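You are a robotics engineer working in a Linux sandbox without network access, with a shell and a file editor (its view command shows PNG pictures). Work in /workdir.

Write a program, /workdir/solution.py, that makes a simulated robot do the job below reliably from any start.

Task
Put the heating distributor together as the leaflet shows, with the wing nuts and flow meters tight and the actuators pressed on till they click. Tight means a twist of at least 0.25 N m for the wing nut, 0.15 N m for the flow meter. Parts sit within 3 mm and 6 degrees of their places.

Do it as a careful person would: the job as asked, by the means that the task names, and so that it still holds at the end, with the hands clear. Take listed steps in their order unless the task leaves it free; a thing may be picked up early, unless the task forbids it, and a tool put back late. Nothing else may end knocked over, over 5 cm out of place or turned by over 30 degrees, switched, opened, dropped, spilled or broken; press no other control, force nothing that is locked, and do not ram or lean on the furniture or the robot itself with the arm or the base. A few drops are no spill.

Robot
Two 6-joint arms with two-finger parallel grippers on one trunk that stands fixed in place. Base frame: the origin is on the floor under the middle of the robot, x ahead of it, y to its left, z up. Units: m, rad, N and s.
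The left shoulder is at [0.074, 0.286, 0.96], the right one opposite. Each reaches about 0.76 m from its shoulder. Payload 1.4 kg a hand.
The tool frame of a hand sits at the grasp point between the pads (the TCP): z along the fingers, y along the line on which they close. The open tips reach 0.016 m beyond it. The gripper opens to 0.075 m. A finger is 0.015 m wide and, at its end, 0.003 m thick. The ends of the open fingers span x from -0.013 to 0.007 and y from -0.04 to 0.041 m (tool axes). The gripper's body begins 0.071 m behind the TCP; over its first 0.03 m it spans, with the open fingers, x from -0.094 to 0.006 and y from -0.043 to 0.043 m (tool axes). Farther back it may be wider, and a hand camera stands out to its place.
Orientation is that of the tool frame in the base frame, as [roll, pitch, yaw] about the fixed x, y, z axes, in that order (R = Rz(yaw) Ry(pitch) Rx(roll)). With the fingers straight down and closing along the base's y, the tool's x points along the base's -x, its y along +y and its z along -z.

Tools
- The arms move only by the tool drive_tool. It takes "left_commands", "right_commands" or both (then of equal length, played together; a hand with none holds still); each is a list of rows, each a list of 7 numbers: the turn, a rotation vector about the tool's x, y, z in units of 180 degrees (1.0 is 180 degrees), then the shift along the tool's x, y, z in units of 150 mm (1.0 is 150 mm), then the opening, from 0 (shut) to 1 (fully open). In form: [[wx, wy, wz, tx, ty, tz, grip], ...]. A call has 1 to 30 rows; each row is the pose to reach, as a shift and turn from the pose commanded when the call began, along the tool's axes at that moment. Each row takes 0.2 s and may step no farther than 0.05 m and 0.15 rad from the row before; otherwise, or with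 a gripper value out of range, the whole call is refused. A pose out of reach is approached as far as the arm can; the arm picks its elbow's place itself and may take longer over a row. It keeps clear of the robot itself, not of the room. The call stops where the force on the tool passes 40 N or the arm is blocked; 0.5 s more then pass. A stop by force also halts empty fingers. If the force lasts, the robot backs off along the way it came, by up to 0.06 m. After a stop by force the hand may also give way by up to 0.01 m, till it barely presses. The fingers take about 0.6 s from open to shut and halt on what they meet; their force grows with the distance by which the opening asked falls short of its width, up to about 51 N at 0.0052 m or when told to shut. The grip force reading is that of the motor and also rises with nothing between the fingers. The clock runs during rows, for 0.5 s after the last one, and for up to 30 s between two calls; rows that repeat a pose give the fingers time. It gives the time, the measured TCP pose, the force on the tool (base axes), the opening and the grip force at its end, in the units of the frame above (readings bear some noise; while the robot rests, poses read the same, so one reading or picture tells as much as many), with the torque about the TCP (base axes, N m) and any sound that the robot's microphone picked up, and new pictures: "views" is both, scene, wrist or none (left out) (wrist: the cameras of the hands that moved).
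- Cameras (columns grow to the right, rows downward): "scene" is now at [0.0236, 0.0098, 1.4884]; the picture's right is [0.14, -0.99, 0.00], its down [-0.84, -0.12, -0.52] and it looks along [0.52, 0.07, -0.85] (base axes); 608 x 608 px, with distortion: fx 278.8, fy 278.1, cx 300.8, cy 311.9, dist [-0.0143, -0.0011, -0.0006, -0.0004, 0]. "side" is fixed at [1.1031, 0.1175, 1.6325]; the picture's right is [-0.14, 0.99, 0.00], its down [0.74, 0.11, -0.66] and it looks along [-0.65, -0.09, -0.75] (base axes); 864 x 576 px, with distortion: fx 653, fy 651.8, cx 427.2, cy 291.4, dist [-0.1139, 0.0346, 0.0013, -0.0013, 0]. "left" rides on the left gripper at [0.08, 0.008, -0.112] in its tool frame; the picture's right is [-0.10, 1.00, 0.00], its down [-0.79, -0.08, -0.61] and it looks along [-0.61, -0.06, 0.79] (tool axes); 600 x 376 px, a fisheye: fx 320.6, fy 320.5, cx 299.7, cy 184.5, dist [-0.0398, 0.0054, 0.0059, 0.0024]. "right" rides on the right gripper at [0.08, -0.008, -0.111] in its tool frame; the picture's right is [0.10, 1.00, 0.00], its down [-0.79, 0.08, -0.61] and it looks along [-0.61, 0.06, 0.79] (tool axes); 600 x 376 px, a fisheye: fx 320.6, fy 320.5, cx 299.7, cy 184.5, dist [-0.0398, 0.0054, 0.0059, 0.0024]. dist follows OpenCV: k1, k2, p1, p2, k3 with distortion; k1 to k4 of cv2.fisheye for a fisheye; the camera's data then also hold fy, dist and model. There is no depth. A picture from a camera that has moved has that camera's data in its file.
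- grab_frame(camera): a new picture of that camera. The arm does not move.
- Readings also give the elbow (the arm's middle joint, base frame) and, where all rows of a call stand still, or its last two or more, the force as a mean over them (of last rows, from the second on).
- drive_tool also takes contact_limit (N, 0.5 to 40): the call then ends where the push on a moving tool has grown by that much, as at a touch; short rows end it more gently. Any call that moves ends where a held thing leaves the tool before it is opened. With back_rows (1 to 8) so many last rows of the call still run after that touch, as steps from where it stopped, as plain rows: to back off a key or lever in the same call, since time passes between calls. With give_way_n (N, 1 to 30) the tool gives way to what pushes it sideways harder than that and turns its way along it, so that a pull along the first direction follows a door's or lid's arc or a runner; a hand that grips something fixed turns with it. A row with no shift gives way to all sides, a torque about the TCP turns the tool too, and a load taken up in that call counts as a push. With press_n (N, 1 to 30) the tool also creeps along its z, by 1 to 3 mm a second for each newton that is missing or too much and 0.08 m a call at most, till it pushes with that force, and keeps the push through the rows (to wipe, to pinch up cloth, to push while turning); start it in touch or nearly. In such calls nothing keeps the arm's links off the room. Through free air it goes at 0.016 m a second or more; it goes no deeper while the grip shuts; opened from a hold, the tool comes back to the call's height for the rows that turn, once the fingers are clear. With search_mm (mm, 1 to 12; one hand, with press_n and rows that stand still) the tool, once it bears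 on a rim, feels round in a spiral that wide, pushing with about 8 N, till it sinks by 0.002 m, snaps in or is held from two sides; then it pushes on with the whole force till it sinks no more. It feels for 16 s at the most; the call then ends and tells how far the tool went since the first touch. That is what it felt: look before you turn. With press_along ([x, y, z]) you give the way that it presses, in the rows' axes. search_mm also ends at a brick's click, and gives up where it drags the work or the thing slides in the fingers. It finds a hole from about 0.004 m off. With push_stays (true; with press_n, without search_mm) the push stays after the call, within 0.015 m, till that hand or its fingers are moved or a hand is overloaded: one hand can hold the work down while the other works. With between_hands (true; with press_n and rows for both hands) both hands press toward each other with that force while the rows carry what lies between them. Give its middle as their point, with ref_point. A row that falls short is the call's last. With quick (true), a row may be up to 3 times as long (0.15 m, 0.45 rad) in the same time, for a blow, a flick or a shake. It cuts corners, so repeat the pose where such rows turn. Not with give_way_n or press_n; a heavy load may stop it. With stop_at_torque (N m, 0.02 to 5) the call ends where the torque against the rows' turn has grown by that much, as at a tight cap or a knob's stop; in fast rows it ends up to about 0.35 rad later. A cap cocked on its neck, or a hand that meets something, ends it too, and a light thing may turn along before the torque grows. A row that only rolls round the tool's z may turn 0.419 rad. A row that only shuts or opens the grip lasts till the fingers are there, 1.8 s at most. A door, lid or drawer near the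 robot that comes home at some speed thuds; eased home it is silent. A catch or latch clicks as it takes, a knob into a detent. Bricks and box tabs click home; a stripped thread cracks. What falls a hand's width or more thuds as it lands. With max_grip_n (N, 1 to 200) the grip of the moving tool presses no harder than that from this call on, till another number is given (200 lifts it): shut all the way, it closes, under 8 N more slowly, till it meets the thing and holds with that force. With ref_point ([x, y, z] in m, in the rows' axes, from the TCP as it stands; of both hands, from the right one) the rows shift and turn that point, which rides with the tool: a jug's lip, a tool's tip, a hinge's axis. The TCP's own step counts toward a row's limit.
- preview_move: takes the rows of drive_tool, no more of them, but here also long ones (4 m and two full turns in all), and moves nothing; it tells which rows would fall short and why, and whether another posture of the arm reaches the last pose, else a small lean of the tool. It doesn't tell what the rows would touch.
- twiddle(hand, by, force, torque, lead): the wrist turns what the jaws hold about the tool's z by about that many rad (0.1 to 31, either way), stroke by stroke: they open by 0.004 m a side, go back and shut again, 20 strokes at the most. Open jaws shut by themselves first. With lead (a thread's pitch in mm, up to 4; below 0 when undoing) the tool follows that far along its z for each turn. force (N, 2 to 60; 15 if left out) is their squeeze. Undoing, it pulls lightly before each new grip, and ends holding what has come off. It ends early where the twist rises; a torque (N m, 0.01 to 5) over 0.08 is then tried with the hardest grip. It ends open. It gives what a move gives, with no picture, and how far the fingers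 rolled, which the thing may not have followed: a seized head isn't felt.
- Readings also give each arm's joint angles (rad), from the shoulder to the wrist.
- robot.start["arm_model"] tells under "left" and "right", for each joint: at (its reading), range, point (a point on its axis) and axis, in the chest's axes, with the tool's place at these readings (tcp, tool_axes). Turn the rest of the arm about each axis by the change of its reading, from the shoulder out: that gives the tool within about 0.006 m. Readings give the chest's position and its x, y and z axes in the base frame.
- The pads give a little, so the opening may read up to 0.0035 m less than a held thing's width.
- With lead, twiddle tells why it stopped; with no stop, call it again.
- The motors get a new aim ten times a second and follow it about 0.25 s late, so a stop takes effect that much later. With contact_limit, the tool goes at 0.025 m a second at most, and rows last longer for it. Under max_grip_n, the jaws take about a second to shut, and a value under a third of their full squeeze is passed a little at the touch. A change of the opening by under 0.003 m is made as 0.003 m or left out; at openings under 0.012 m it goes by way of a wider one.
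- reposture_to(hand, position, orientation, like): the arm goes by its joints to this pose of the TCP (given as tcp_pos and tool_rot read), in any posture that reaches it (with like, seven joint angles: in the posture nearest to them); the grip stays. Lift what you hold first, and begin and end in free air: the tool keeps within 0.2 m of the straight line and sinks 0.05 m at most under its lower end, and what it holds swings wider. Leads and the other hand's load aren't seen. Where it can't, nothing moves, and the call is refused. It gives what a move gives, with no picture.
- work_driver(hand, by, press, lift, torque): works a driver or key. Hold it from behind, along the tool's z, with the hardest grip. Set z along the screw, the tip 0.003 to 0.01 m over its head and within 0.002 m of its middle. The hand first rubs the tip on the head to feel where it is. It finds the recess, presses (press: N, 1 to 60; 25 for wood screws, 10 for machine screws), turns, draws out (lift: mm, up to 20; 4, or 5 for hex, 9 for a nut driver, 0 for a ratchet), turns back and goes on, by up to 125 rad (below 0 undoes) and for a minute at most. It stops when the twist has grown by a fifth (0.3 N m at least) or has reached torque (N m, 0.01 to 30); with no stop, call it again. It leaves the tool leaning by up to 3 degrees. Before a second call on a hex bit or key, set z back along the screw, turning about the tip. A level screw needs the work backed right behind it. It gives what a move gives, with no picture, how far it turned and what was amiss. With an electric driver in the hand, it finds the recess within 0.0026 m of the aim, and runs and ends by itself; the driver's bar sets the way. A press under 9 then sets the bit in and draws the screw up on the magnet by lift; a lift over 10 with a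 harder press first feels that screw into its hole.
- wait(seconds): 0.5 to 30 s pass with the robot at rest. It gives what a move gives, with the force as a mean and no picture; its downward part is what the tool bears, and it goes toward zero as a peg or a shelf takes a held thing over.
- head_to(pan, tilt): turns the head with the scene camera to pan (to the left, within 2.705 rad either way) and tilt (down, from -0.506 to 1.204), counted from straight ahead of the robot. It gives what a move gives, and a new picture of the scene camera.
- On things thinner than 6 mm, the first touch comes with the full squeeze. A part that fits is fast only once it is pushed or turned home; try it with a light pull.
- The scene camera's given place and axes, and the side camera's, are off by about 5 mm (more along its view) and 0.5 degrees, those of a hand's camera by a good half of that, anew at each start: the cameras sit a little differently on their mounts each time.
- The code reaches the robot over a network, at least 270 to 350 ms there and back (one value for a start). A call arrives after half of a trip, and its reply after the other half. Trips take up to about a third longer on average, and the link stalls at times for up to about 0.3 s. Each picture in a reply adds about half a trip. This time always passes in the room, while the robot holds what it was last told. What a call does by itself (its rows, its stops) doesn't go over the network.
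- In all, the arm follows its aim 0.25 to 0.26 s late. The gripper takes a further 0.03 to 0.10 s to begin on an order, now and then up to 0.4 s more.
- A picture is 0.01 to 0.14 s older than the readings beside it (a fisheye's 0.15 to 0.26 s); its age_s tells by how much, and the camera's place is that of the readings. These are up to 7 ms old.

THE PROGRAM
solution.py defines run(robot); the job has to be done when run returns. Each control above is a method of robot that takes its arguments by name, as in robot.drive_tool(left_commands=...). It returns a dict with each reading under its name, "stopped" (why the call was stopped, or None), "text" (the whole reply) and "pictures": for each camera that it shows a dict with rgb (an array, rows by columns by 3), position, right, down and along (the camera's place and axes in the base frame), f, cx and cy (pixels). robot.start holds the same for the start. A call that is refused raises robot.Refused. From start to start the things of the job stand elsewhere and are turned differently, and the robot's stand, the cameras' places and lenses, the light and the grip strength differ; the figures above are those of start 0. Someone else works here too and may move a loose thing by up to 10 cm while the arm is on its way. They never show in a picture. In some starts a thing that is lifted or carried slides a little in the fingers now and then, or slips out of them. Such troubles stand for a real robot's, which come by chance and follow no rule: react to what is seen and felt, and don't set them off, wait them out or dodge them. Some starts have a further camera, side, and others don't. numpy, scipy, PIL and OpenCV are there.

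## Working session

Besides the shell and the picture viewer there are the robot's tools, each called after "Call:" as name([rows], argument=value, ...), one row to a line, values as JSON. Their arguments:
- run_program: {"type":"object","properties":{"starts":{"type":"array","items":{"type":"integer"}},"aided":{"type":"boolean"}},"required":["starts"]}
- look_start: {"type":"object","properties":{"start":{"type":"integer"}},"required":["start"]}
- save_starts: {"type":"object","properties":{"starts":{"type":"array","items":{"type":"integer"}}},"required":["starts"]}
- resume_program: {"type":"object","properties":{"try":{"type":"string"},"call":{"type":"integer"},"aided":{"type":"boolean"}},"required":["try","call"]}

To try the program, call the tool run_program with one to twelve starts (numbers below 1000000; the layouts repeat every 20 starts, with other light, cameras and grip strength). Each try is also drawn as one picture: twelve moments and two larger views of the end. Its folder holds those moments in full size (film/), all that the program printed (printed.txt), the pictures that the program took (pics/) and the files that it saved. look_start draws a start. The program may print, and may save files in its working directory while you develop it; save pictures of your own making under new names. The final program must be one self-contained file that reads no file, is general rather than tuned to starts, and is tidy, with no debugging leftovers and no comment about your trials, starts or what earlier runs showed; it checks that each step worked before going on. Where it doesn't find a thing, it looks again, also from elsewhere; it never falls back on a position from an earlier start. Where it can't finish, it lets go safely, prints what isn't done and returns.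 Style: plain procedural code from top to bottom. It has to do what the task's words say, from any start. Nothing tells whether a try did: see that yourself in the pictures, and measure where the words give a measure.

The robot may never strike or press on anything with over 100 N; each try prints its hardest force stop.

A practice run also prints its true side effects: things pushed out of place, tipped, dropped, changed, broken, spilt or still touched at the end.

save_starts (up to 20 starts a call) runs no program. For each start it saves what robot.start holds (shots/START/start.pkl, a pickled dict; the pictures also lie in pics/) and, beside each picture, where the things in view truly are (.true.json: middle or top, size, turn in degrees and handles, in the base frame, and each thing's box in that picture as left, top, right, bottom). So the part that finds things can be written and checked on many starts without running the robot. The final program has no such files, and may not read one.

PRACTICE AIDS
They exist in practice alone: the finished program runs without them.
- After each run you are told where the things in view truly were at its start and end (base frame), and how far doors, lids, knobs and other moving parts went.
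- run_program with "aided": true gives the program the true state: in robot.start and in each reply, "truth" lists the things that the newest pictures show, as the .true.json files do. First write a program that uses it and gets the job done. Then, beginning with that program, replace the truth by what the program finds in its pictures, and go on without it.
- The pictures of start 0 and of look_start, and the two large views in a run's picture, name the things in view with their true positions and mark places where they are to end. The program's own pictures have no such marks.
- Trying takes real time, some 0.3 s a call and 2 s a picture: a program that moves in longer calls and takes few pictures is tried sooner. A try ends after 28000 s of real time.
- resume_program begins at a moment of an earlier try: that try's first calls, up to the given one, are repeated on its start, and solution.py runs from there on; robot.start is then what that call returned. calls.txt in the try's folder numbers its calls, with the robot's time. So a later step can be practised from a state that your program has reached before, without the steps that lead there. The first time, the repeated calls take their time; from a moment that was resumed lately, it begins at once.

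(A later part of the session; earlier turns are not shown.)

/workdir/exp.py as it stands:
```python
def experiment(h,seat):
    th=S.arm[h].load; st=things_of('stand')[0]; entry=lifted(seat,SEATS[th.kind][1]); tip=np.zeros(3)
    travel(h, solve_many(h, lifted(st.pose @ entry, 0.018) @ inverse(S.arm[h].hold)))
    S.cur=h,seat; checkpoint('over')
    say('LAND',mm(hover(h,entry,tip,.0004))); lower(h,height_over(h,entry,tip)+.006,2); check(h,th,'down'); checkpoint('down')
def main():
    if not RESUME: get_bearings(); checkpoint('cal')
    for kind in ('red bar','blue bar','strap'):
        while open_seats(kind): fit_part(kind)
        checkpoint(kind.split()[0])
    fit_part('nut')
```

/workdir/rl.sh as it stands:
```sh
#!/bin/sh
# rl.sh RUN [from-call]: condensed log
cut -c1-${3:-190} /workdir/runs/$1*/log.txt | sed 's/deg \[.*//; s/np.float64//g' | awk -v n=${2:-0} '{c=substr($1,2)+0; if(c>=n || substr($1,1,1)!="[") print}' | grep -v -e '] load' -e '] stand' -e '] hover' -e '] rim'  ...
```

```bash
cd /workdir; ./rl.sh 033 58 150
```

```text
[59 t175] track red bar 0.74 0.33 177 [0.  0.5 0.3] mm [ 0.6  0.1 -0.2] deg
[61 t178] track red bar 0.71 0.24 140 [-0.3 -0.3  0. ] mm [-0.   0.1  0.1] deg
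[63 t183] closed 0.0339 51.7 ([-0.1, 0.2, 0.0], [-0.06, 0.0, -0.01])
[77 t208]   lower 0.0 5.0 [-6.9, 0.0, -5.1]
[78 t210]   lower 2.0 3.4 [-3.1, -0.8, -4.2]
[79 t212]   lower 4.0 -4.3 [-7.4, 0.4, -4.5]
[80 t212] down [-0.3 55.  74.9] tilt [1.  0.3] ([0.567, 0.229, 0.811], -86.0, 1) ([0.513, 0.208, 0.793], -86.0)
[82 t216]   lower 0.0 3.4 [0.5, -0.1, -2.9]
[83 t218]   lower 2.0 3.3 [3.2, 0.6, -1.9]
[84 t221]   lower 4.0 2.8 [-10.9, -0.7, -2.2]
[85 t223]   lower 6.0 2.3 [-8.0, -0.2, -0.6]
[89 t228] placed ([0.567, 0.229, 0.804], -86.0, 0)
[89 t228] checkpoint red
[89 t228] plan blue bar left 1 0 0.034 34.7 cam False [0.46   0.2057 0.807 ] 4.6
[91 t236] track blue bar 0.63 0.29 125 [ 1.2  0.3 -0.5] mm [-0.2 -0.1 -0.2] deg
[93 t239] track blue bar 0.65 0.20 98 [ 0.2  0.1 -0.7] mm [ 0.2 -0.1 -0.1] deg
[97 t247] closed 0.0339 51.7 ([0.6, 0.8, 0.4], [-0.03, -0.08, -0.03])
[105 t264]   lower 0.0 3.5 [-4.1, -0.7, -4.5]
[106 t266]   lower 2.0 -2.4 [-4.7, -1.2, -5.0]
[107 t266] down [  0.4 -55.1  77.3] tilt [1.3 0.1] ([0.457, 0.221, 0.814], -86.0, 1) ([0.513, 0.208, 0.793], -86.0)
[109 t271]   lower 0.0 2.4 [-2.9, -0.2, -2.6]
[110 t273]   lower 2.0 2.2 [-2.8, 0.3, -0.8]
[111 t275]   lower 4.0 1.9 [-4.1, -0.4, 0.1]
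[115 t281] placed ([0.457, 0.221, 0.804], -86.0, 0)
[115 t281] checkpoint blue
[115 t281] plan strap left 1 0.0 0.022 14.9 cam False [0.508  0.3144 0.8143] 4.2
[117 t287] track strap 0.83 0.91 100 [-0.4 -0.2 -0.8] mm [ 0.2 -0.   0.1] deg
[120 t292] track strap 0.81 0.91 96 [-0.3 -0.5 -0.2] mm [ 0.2 -0.  -0.2] deg
[124 t299] closed 0.0216 52.0 ([-0.7, 1.0, -0.7], [-0.04, -0.07, -0.02])
[151 t342]   lower 0.0 0.1 [-3.9, -1.2, -1.0]
[152 t342] down [-104.8   -0.4   86.5] tilt [ 1.3 -0.1] ([0.505, 0.313, 0.834], 94.0, 1) ([0.513, 0.208, 0.793], -86.0)
[154 t347]   lower 0.0 3.4 [-4.9, -1.5, 1.3]
[158 t353] placed ([0.507, 0.313, 0.822], 94.0, 0)
[158 t353] plan strap left 1 0.0 0.022 25.0 cam False [0.5208 0.104  0.8139] 4.3
[160 t361] track strap 0.81 0.89 100 [ 1.2 -1.2 -1.8] mm [-0.1 -0.  -0.2] deg
[163 t365] track strap 0.85 0.86 102 [ 0.1 -2.2 -0.9] mm [-0.2 -0.1  0.3] deg
[165 t370] closed 0.0216 52.1 ([-0.4, 0.9, 0.0], [-0.03, -0.09, -0.04])
[173 t388]   lower 0.0 8.1 [-1.2, 0.3, 2.5]
[174 t390]   lower 2.0 7.5 [-4.7, 1.6, 3.7]
[175 t390] down [104.9  -0.   94.5] tilt [ 0.9 -0.1] ([0.517, 0.104, 0.845], 94.0, 1) ([0.513, 0.208, 0.793], -86.0)
[187 t408]   lower 0.0 7.7 [-2.8, 0.6, 3.7]
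[188 t410]   lower 2.0 7.1 [-8.8, 4.2, 3.3]
[189 t410] down [105.3   0.6  94.8] tilt [ 0.7 -0.1] ([0.518, 0.103, 0.845], 94.0, 1) ([0.513, 0.208, 0.793], -86.0)
[203 t432]   lower 0.0 7.8 [-2.7, 0.5, 3.8]
[204 t434]   lower 2.0 7.4 [-6.4, 3.1, 4.6]
[205 t434] down [104.5  -1.4  94.9] tilt [ 0.5 -0.3] ([0.516, 0.104, 0.845], 94.0, 1) ([0.513, 0.208, 0.793], -86.0)
[211 t444]   lower 0.0 7.9 [-4.7, 0.4, 2.9]
[212 t446]   lower 2.0 7.4 [-6.6, 2.5, 4.3]
[213 t446] down [106.3  -0.2  95. ] tilt [0.2 0.1] ([0.517, 0.102, 0.845], 94.0, 1) ([0.513, 0.208, 0.793], -86.0)
[227 t467]   lower 0.0 7.9 [-7.6, 3.0, 1.8]
[228 t469]   lower 2.0 7.6 [-5.1, 2.4, 5.0]
[229 t469] down [102.5  -1.   96.2] tilt [ 0.7 -1. ] ([0.518, 0.106, 0.845], 94.0, 1) ([0.513, 0.208, 0.793], -86.0)
[251 t501]   lower 0.0 -0.9 [-4.4, 1.7, -2.1]
[252 t501] down [104.2  -1.   86.3] tilt [ 2.9 -0.4] ([0.519, 0.104, 0.835], 94.0, 3) ([0.513, 0.208, 0.793], -86.0)
[254 t506]   lower 0.0 4.7 [-2.4, 0.7, 2.3]
[258 t511] placed ([0.521, 0.104, 0.822], 94.0, 0)
[258 t511] checkpoint strap
[258 t511] plan nut left 1 0.0 0.041 45.0 cam True [0.5057 0.3126 0.8466] 4.0
[261 t522] track nut 0.55 0.48 62 [ 1.7 -1.   1. ] mm [-0.2 -0.  -0.2] deg
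[264 t526] track nut 0.48 0.34 52 [-0.3  0.1  0.5] mm [-0.1  0.1  1. ] deg
[267 t532] touch [ 0.6  2.4 -1.6] mm [0.3 0.2 0.2] deg table 1.4 seen 2.0 ([-0.8, 1.7, 5.3], [0.05, -0.1, 0.03])
[268 t532] track nut 0.53 0.34 62 [-0.9 -0.6 -1.9] mm [-0.2 -0.1  0.8] deg
[268 t532] seen 0.1 ([0.288, -0.12, 0.748], 139.0, 90)
[269 t537] closed 0.0099 27.8 ([-2.7, 1.7, -1.0], [-0.07, 0.06, 0.02])
[270 t538] SETBACK the fingers missed the nut
[270 t538] plan nut left 1 0.0 0.041 45.0 cam True [0.5057 0.3126 0.8466] 4.0
[272 t541] track nut 0.27 0.17 31 [ 4.8 -9.8  0.8] mm [0.  0.1 8. ] deg
[272 t541] SETBACK the nut is not where it was
[277 t560] locate nut 0.66 0.77 77 [ 3.7 -5.8 -1.6] mm [  0.5   0.  -33.3] deg
[277 t560] plan nut right 2 0.0 0.041 0.0 cam False [ 0.295  -0.2656  0.7483] 8.0
[279 t566] track nut 0.78 0.59 90 [ 0.6 -3.3 -0.2] mm [-0.1 -0.2  8.5] deg
[283 t572] track nut 0.78 0.62 83 [0.9 0.7 0. ] mm [ 0.  -0.   0.4] deg
[285 t576] touch [ 1.1  0.4 -2.4] mm [ 0.3 -0.3 -0. ] deg table -0.9 seen 0.4 ([-5.8, -7.2, 3.8], [0.08, 0.07, 0.0])
[286 t576] track nut 0.75 0.58 79 [ 0.  0. -1.] mm [-0.  -0.  -0.3] deg
[286 t576] seen -0.6 ([0.346, -0.008, 0.748], 133.0, 90)
[287 t581] closed 0.0 12.4 ([-0.7, -0.4, 0.2], [0.03, -0.02, 0.01])
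[288 t582] SETBACK the fingers missed the nut
[288 t582] plan nut right 2 0.0 0.041 0.0 cam False [ 0.295  -0.2656  0.7483] 8.0
[290 t586] track nut 0.30 0.36 34 [-10.7 -10.2  -1.3] mm [  0.   -0.  -13.3] deg
[290 t586] SETBACK the nut is not where it was
[292 t589] locate nut 0.57 0.46 68 [-14.5  -5.1  -2.2] mm [  0.2   0.  -32.5] deg
[292 t589] locate holder 0.74 0.71 96 [-0.1 -0.3 -2.2] mm [-0.5  0.2  0.1] deg
[292 t589] plan nut right 2 0.0 0.0212 0.0 cam False [0.2897 0.0158 0.7483] 9.5
[294 t596] track nut 0.54 0.82 61 [ 1.9 -1.6  6.1] mm [0.4 0.1 5.8] deg
[296 t599] track nut 0.62 0.83 69 [ 1.1 -2.   3.3] mm [0.3 0.  0.2] deg
[300 t606] touch [-2.1 -2.  -6.6] mm [-0.4  0.5  0.3] deg table 3.4 seen 7.8 ([0.5, -0.7, 3.0], [-0.09, 0.03, 0.05])
[301 t606] track nut 0.57 0.73 64 [ 0.3 -0.9  0.9] mm [0.2 0.  0.4] deg
[301 t606] seen 8.8 ([0.294, -0.133, 0.748], 114.0, 90)
[302 t610] closed 0.0141 29.4 ([-0.9, -1.8, -0.4], [0.06, -0.02, -0.02])
[303 t611] SETBACK the fingers missed the nut
[303 t611] plan nut left 1 0.0 0.041 54.7 cam True [0.5207 0.1032 0.847 ] 6.0
[308 t635] track nut 0.23 0.33 26 [-0.6  5.8  0.8] mm [-0.1 -0.   9.1] deg
[308 t635] SETBACK the nut is not where it was
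[308 t635] Traceback (most recent call last):
  File "solution.py", line 1688, in run
    main()
    ~~~~^^
  File "solution.py", line 1716, in main
    fit_part('nut')
    ~~~~~~~~^^^^^^^
  File "solution.py", line 1623, in fit_part
    raise Setback('the %s could not be fitted' % kind)
<run_path>.Setback: the nut could not be fitted
```

```bash
cd /workdir && ls && wc -l src/*.py exp.py
```

```text
b1.pkl
b1.py
b2.py
b3.py
build.py
bundle.py
c1.py
c2.py
c3.py
c4.py
c5.pkl
c5.py
c6.py
c7.pkl
c7.py
c8.pkl
c8.py
cal.pkl
cam0.py
d1.py
d2.pkl
d2.py
d3.py
d3_0.pkl
d3_1.pkl
ds.pkl
ds.py
dump.py
e1.py
e2.py
e3.py
exp.py
g1.py
g2.py
g3.py
g4.py
g5.py
g6.py
g7.py
g8.py
g9.py
h1.py
h1_0.pkl
h1_1.pkl
h2.py
h3.py
h4.py
h5.py
h6.py
id1.py
id2.py
id3.py
k.py
k1.py
lg.sh
lib0.py
log.txt
off.py
pan.py
pics
pl.py
rl.sh
runs
sheet.py
shots
solution.py
src
start0
sub.py
sv.py
t.py
t1.py
t1.txt
t2.txt
v
vis0.py
z1.py
z2.py
   79 src/dev.py
  322 src/p1_base.py
  162 src/p2_shapes.py
  191 src/p3_vision.py
   81 src/p3b_match.py
  186 src/p3c_find.py
  140 src/p4_plan.py
  145 src/p5_calib.py
  136 src/p6_carry.py
  138 src/p7_skills.py
   31 src/p8_screw.py
   93 src/p9_job.py
   11 exp.py
 1715 total
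```

```bash
cd /workdir && cat src/p1_base.py
```

```text
"""Assemble the heating distributor: bars, straps, wing nuts, flow meters, actuators.

Lengths are in metres unless a name or docstring says mm. A pose is a 4x4 matrix in the base frame.
"""
import functools
import itertools
from types import SimpleNamespace

import cv2
import numpy as np
from scipy import ndimage
from scipy.optimize import least_squares
from scipy.spatial import ConvexHull
from scipy.spatial.transform import Rotation

TABLE = 0.74
HANDS = ('left', 'right')
X, Y, Z = np.eye(3)
S = SimpleNamespace()


class Setback(Exception):
    """A step did not work out; the caller looks again and retries."""


# ---------------------------------------------------------------- geometry

def unit(v):
    return v / (np.linalg.norm(v, axis=-1, keepdims=True) + 1e-12)


def spin(axis, angle):
    """Rotation matrix about the x (0), y (1) or z (2) axis."""
    i, j = (axis + 1) % 3, (axis + 2) % 3
    matrix = np.eye(3)
    matrix[i, i] = matrix[j, j] = np.cos(angle)
    matrix[j, i] = np.sin(angle)
    matrix[i, j] = -matrix[j, i]
    return matrix


def pose(position=(0, 0, 0), rotation=np.eye(3)):
    matrix = np.eye(4)
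    matrix[:3, :3], matrix[:3, 3] = rotation, position
    return matrix


def inverse(a):
    return pose(-a[:3, :3].T @ a[:3, 3], a[:3, :3].T)


def apply(a, points):
    return np.asarray(points, float) @ a[:3, :3].T + a[:3, 3]


def to_vector(a):
    return np.r_[a[:3, 3], Rotation.from_matrix(a[:3, :3]).as_rotvec()]


def from_vector(v):
    return pose(v[:3], Rotation.from_rotvec(np.array(v[3:], float)).as_matrix())


def lifted(a, height):
    return pose(Z * height) @ a


def backed(a, distance):
    return a @ pose(-Z * distance)


def turned_about(where, centre, angle):
    return pose(centre, spin(2, angle)) @ pose(-centre) @ where


def apart(a, b):
    """Distance and angle between two poses."""
    step = to_vector(inverse(a) @ b)
    return np.linalg.norm(step[:3]), np.linalg.norm(step[3:])


def heading(v):
    return np.arctan2(v[1], v[0])


# ---------------------------------------------------------------- arm kinematics
# Joints: base yaw, shoulder, elbow, wrist pitch, wrist yaw, roll.

BASE = {'left': np.array([0.06, 0.3, 0.96]), 'right': np.array([0.06, -0.3, 0.96])}
SIGN = {'left': np.array([-1, 1, 1, 1, -1, -1]), 'right': np.ones(6)}
LOW = np.array([-2.5, -1.535, 0.33, -1.535, -1.535, -2.059])
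HIGH = np.array([2.5, 2.059, 3.054, 1.535, 1.535, 2.059])
AXES = (2, 1, 1, 1, 0, 2)
LINKS = np.array([[0.02, 0, 0], [0, 0, 0.264], [-0.06, 0, 0.245], [0, 0, 0.074], [0, 0, 0], [0.044, 0, 0.1663]])
FRICTION = np.array([[-4.8, -24, -20, -15, -13.7, -12], [3.4, 17, 14, 14, 12.7, 10]]) / 1000
STIFFNESS = np.array([80, 80, 80, 10, 10, 10])
BAR_CENTRE, BAR_WEIGHT = np.array([-0.016, 0, 0]), 7.5
BACKLASH = np.array([0.0029, 0.001, 0.0004, 0.0008, 0.0023, 0.0008])


def chain(hand, q):
    """The tool pose, and a point on and the direction of each joint axis."""
    rotation, point, points, axes = S.arm[hand].base[:3, :3], apply(S.arm[hand].base, BASE[hand]), [], []
    for axis, angle, link in zip(AXES, q, LINKS):
        points.append(point)
        axes.append(rotation[:, axis])
        rotation = rotation @ spin(axis, angle)
        point = point + rotation @ link
    return pose(point, rotation), np.array(points), np.array(axes)


def forward(hand, q):
    return chain(hand, q)[0]


def as_read(hand, q):
    """The tool pose that the robot itself reckons from its motors' angles."""
    return inverse(S.arm[hand].base) @ forward(hand, q)


def offsets(hand, q):
    """By how much the joints stand off their motors' angles: a constant, and the sag under the arm's weight."""
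    moments = np.cumsum(([8.5, 5.3, 1.76] * np.sin(np.cumsum(q[1:4]) - [0, 0.24, 0]))[::-1])[::-1]
    return S.arm[hand].offset + np.r_[0, [0.0007, 0.0003, 0.005] * (moments - [7.7, 5.2, 0]), 0, 0]


def solve_many(hand, tools):
    """Joint angles for an array of tool poses; a pose out of reach gets a straight elbow."""
    tools = inverse(S.arm[hand].base) @ tools
    rotation = tools[..., :3, :3]
    wrist = tools[..., :3, 3] - rotation @ LINKS[5] - BASE[hand]
    yaw = np.arctan2(wrist[..., 1], wrist[..., 0])
    ahead = np.cos(yaw) * rotation[..., 0, 2] + np.sin(yaw) * rotation[..., 1, 2]
    aside = np.cos(yaw)[..., None] * rotation[..., 1, :] - np.sin(yaw)[..., None] * rotation[..., 0, :]
    pitch = np.arctan2(ahead, rotation[..., 2, 2]) % (2 * np.pi)
    out = np.hypot(wrist[..., 0], wrist[..., 1]) - LINKS[0, 0] - LINKS[3, 2] * np.sin(pitch)
    up = wrist[..., 2] - LINKS[3, 2] * np.cos(pitch)
    upper, fore = LINKS[1, 2], np.hypot(LINKS[2, 0], LINKS[2, 2])
    bend = np.arccos(np.clip((out ** 2 + up ** 2 - upper ** 2 - fore ** 2) / (2 * upper * fore), -1, 1))
    shoulder = np.arctan2(out, up) - np.arctan2(fore * np.sin(bend), upper + fore * np.cos(bend))
    elbow = bend + np.arctan2(-LINKS[2, 0], LINKS[2, 2])
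    return np.stack([yaw, shoulder, elbow, pitch - shoulder - elbow, -np.arcsin(np.clip(aside[..., 2], -1, 1)),
                     np.arctan2(aside[..., 0], aside[..., 1])], -1)


def solve_joints(hand, tool, margin=0.0):
    """Joint angles that reach a tool pose and stay `margin` inside their limits, or None."""
    q = solve_many(hand, tool)
    return q if slack(hand, q) >= margin else None


def slack(hand, q):
    """How far the joints are from their limits, as the motors read them; 0.01 m of spare reach counts as 0.1 rad."""
    read = q - S.arm[hand].offset
    return np.minimum(np.minimum(read - LOW, HIGH - read).min(-1), 0.64 * (read[..., 2] - 0.24) ** 2)


def pointing(azimuth, tilt=0.0, roll=0.0):
    """Tool rotation with the fingers down, tipped towards an azimuth; at no roll the camera trails."""
    return spin(2, azimuth) @ spin(1, -tilt) @ spin(2, roll) @ np.diag([-1.0, 1, -1])


def bearing(hand, point):
    return heading(point - BASE[hand])


def radius(hand, point):
    return np.linalg.norm((point - BASE[hand])[:2])


# ---------------------------------------------------------------- moving the arms
# A joint stops short of its aim by its friction and yields to loads, so the aims run ahead of the path.

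def begin(robot):
    S.robot, S.reply, S.things, S.arm, S.balance = robot, robot.start, [], {}, {}
    S.random, S.head = np.random.default_rng(0), np.eye(4)
    for hand in HANDS:
        S.arm[hand] = SimpleNamespace(offset=np.zeros(6), base=np.eye(4), mount=np.eye(4), side=np.zeros(6),
                                      lag=FRICTION.copy(), aim=None, width=0.075, load=None, hold=None, weight=0.0)
        take_over(hand)


def jacobian(hand, q, point):
    _, points, axes = chain(hand, q)
    return np.hstack([np.cross(axes, point - points), axes]).T


def readings(hand):
    """The motors' angles, refined by the steadier reading of the tool's pose."""
    q = SIGN[hand] * (np.array(S.reply[hand + '_joint angles'])[[0, 1, 3, 4, 5, 6]] - [0, 0, 0, 0, np.pi / 2, 0])
    tool, weight = as_read(hand, q), np.repeat([8.0, 1.5], 3)
    turn = Rotation.from_euler('xyz', S.reply[hand + '_tool_rot']) * Rotation.from_matrix(tool[:3, :3].T)
    miss = weight * np.r_[S.reply[hand + '_tcp_pos'] - tool[:3, 3], turn.as_rotvec()]
    effect = weight[:, None] * jacobian(hand, q, forward(hand, q)[:3, 3])
    return q + np.linalg.solve(effect.T @ effect + 0.2 * np.eye(6), effect.T @ miss)


def joints(hand):
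    q = readings(hand)
    return q + offsets(hand, q) - BACKLASH * S.arm[hand].side


def tool_pose(hand):
    return forward(hand, joints(hand))


def opening(hand):
    return S.reply[hand + '_opening']


def take_over(hand):
    """Command the pose that the arm has, so that its aim is known again."""
    S.arm[hand].aim = readings(hand)
    tool = as_read(hand, S.arm[hand].aim)
    try:
        S.reply = S.robot.reposture_to(hand=hand, position=tool[:3, 3].tolist(), like=list(S.reply[hand + '_joint angles']),
                                       orientation=Rotation.from_matrix(tool[:3, :3]).as_euler('xyz').tolist())
    except S.robot.Refused:
        pass


def drive(hand, aims, width=None, **options):
    """Send motor aims as rows. Returns whether all of them were played."""
    arm = S.arm[hand]
    steps = [] if width is None or abs(width - arm.width) < 0.001 else [arm.aim]
    arm.width = arm.width if width is None else float(np.clip(width, 0, 0.075))
    for before, after in zip([arm.aim] + list(aims), aims):
        distance, angle = apart(forward(hand, before), forward(hand, after))
        count = int(max(distance / 0.04, angle / 0.125, np.abs(after - before).max() / 0.2)) + 1
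        steps += list(np.linspace(before, after, count + 1)[1:])
    for first in range(0, len(steps), 30):
        part, start = steps[first:first + 30], inverse(forward(hand, arm.aim))
        rows = [np.r_[to_vector(start @ forward(hand, q))[[3, 4, 5, 0, 1, 2]], arm.width] for q in part]
        rows = np.array(rows) / [np.pi, np.pi, np.pi, 0.15, 0.15, 0.15, 0.075]
        S.reply = S.robot.drive_tool(**{hand + '_commands': rows.tolist()}, **options)
        arm.aim = part[-1]
        done = not S.reply['stopped'] and 'out of reach' not in S.reply['text']
        slipped = 'left the tool' in (S.reply['stopped'] or '')
        if not done:
            take_over(hand)
        if arm.load and not arm.width and (slipped or opening(hand) < 0.003):
            lost, arm.load, arm.weight = arm.load, None, 0
            lost.pose, lost.seen = fallen(lost.kind, tool_pose(hand) @ arm.hold), 1.0
            raise Setback('the %s slipped from the fingers' % lost.kind)
        if not done:
            return False
    return True


def aim_for(hand, q, lead, push=0.0):
    """The aim that brings the joints to `q` from the side `lead`, bearing the load and pushing down (per joint, in N)."""
    arm, tool = S.arm[hand], forward(hand, q)
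    aim = q - offsets(hand, q) + arm.lag.mean(0) + lead * (arm.lag[1] - arm.lag[0]) / 2
    aim += BACKLASH * np.where(lead == 0, arm.side, lead) - push * jacobian(hand, q, tool[:3, 3])[2] / STIFFNESS
    if arm.weight:
        aim += arm.weight * jacobian(hand, q, apply(tool @ arm.hold, BAR_CENTRE))[2] / STIFFNESS
    return np.clip(aim, LOW + 0.01, HIGH - 0.01)


def follow(hand, path, width=None, free=True, push=0.0, **options):
    """Move through joint positions, one row each. A free move teaches how far the joints lag."""
    arm = S.arm[hand]
    before = readings(hand)
    start = last = joints(hand)
    lead, side, aims = np.zeros(6), arm.side, []
    for q in path:
        moving = np.abs(q - last) > 0.0011
        lead, last = np.where(moving, np.sign(q - last), lead), np.where(moving, q, last)
        aims += [] if aims else [aim_for(hand, start, 0.7 * lead)]
        aims.append(aim_for(hand, q, lead, push * min(1, len(aims) / min(len(path), 4))))
    done = drive(hand, aims + aims[-1:], width, **options)
    moved = readings(hand) - before
    arm.side = np.where(np.abs(np.array(path) - start).max(0) > 0.03, lead, np.clip(side + moved / BACKLASH, -1, 1))
    if free and done:
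        miss = np.clip(path[-1] - joints(hand), -0.02, 0.02)
        arm.lag = np.clip(arm.lag + 0.4 * miss * [lead < 0, lead > 0], FRICTION - 0.02, FRICTION + 0.02)
    return done


def straight(hand, start, goal, stride=0.01):
    """Joint positions along a straight line of the tool, or None."""
    distance, angle = apart(start, goal)
    count = int(max(distance / stride, angle / (6 * stride))) + 1
    step = to_vector(inverse(start) @ goal)
    path = [solve_joints(hand, start @ from_vector(step * k / count)) for k in range(1, count + 1)]
    return None if any(q is None for q in path) else path


def shift(hand, goal, stride=0.01, **options):
    path = straight(hand, tool_pose(hand), goal, stride)
    if path is None:
        raise Setback('the %s arm cannot go straight to its goal' % hand)
    return follow(hand, path, **options)


def settle(hand, goal, point, way, within, slop=(0.004, 0.03)):
    """Bring a point of the tool frame onto the line along `way` through its goal.

    The last millimetres are left to the wrist, which sticks least. `slop` is the error along the line and the
    angle that may remain.
    """
    across = np.eye(3) - np.outer(way, way)
    for attempt in range(9):
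        q = joints(hand)
        tool = forward(hand, q)
        miss = apply(goal, point) - apply(tool, point)
        rough = abs(miss @ way) > slop[0] or apart(tool, goal)[1] > slop[1] or np.linalg.norm(across @ miss) > 0.005
        if rough and attempt < 4:
            shift(hand, goal, 0.005)
        elif np.linalg.norm(across @ miss) > within:
            effect = across @ jacobian(hand, q, apply(tool, point))[:3, 3:5]
            q[3:5] += np.linalg.solve(effect.T @ effect + 1e-4 * np.eye(2), effect.T @ miss)
            follow(hand, [q])
        else:
            break


def set_jaws(hand, width, force=200):
    """Open or shut the fingers, with the joints slack."""
    drive(hand, [aim_for(hand, joints(hand), np.zeros(6))] * 2, width, max_grip_n=force)
```

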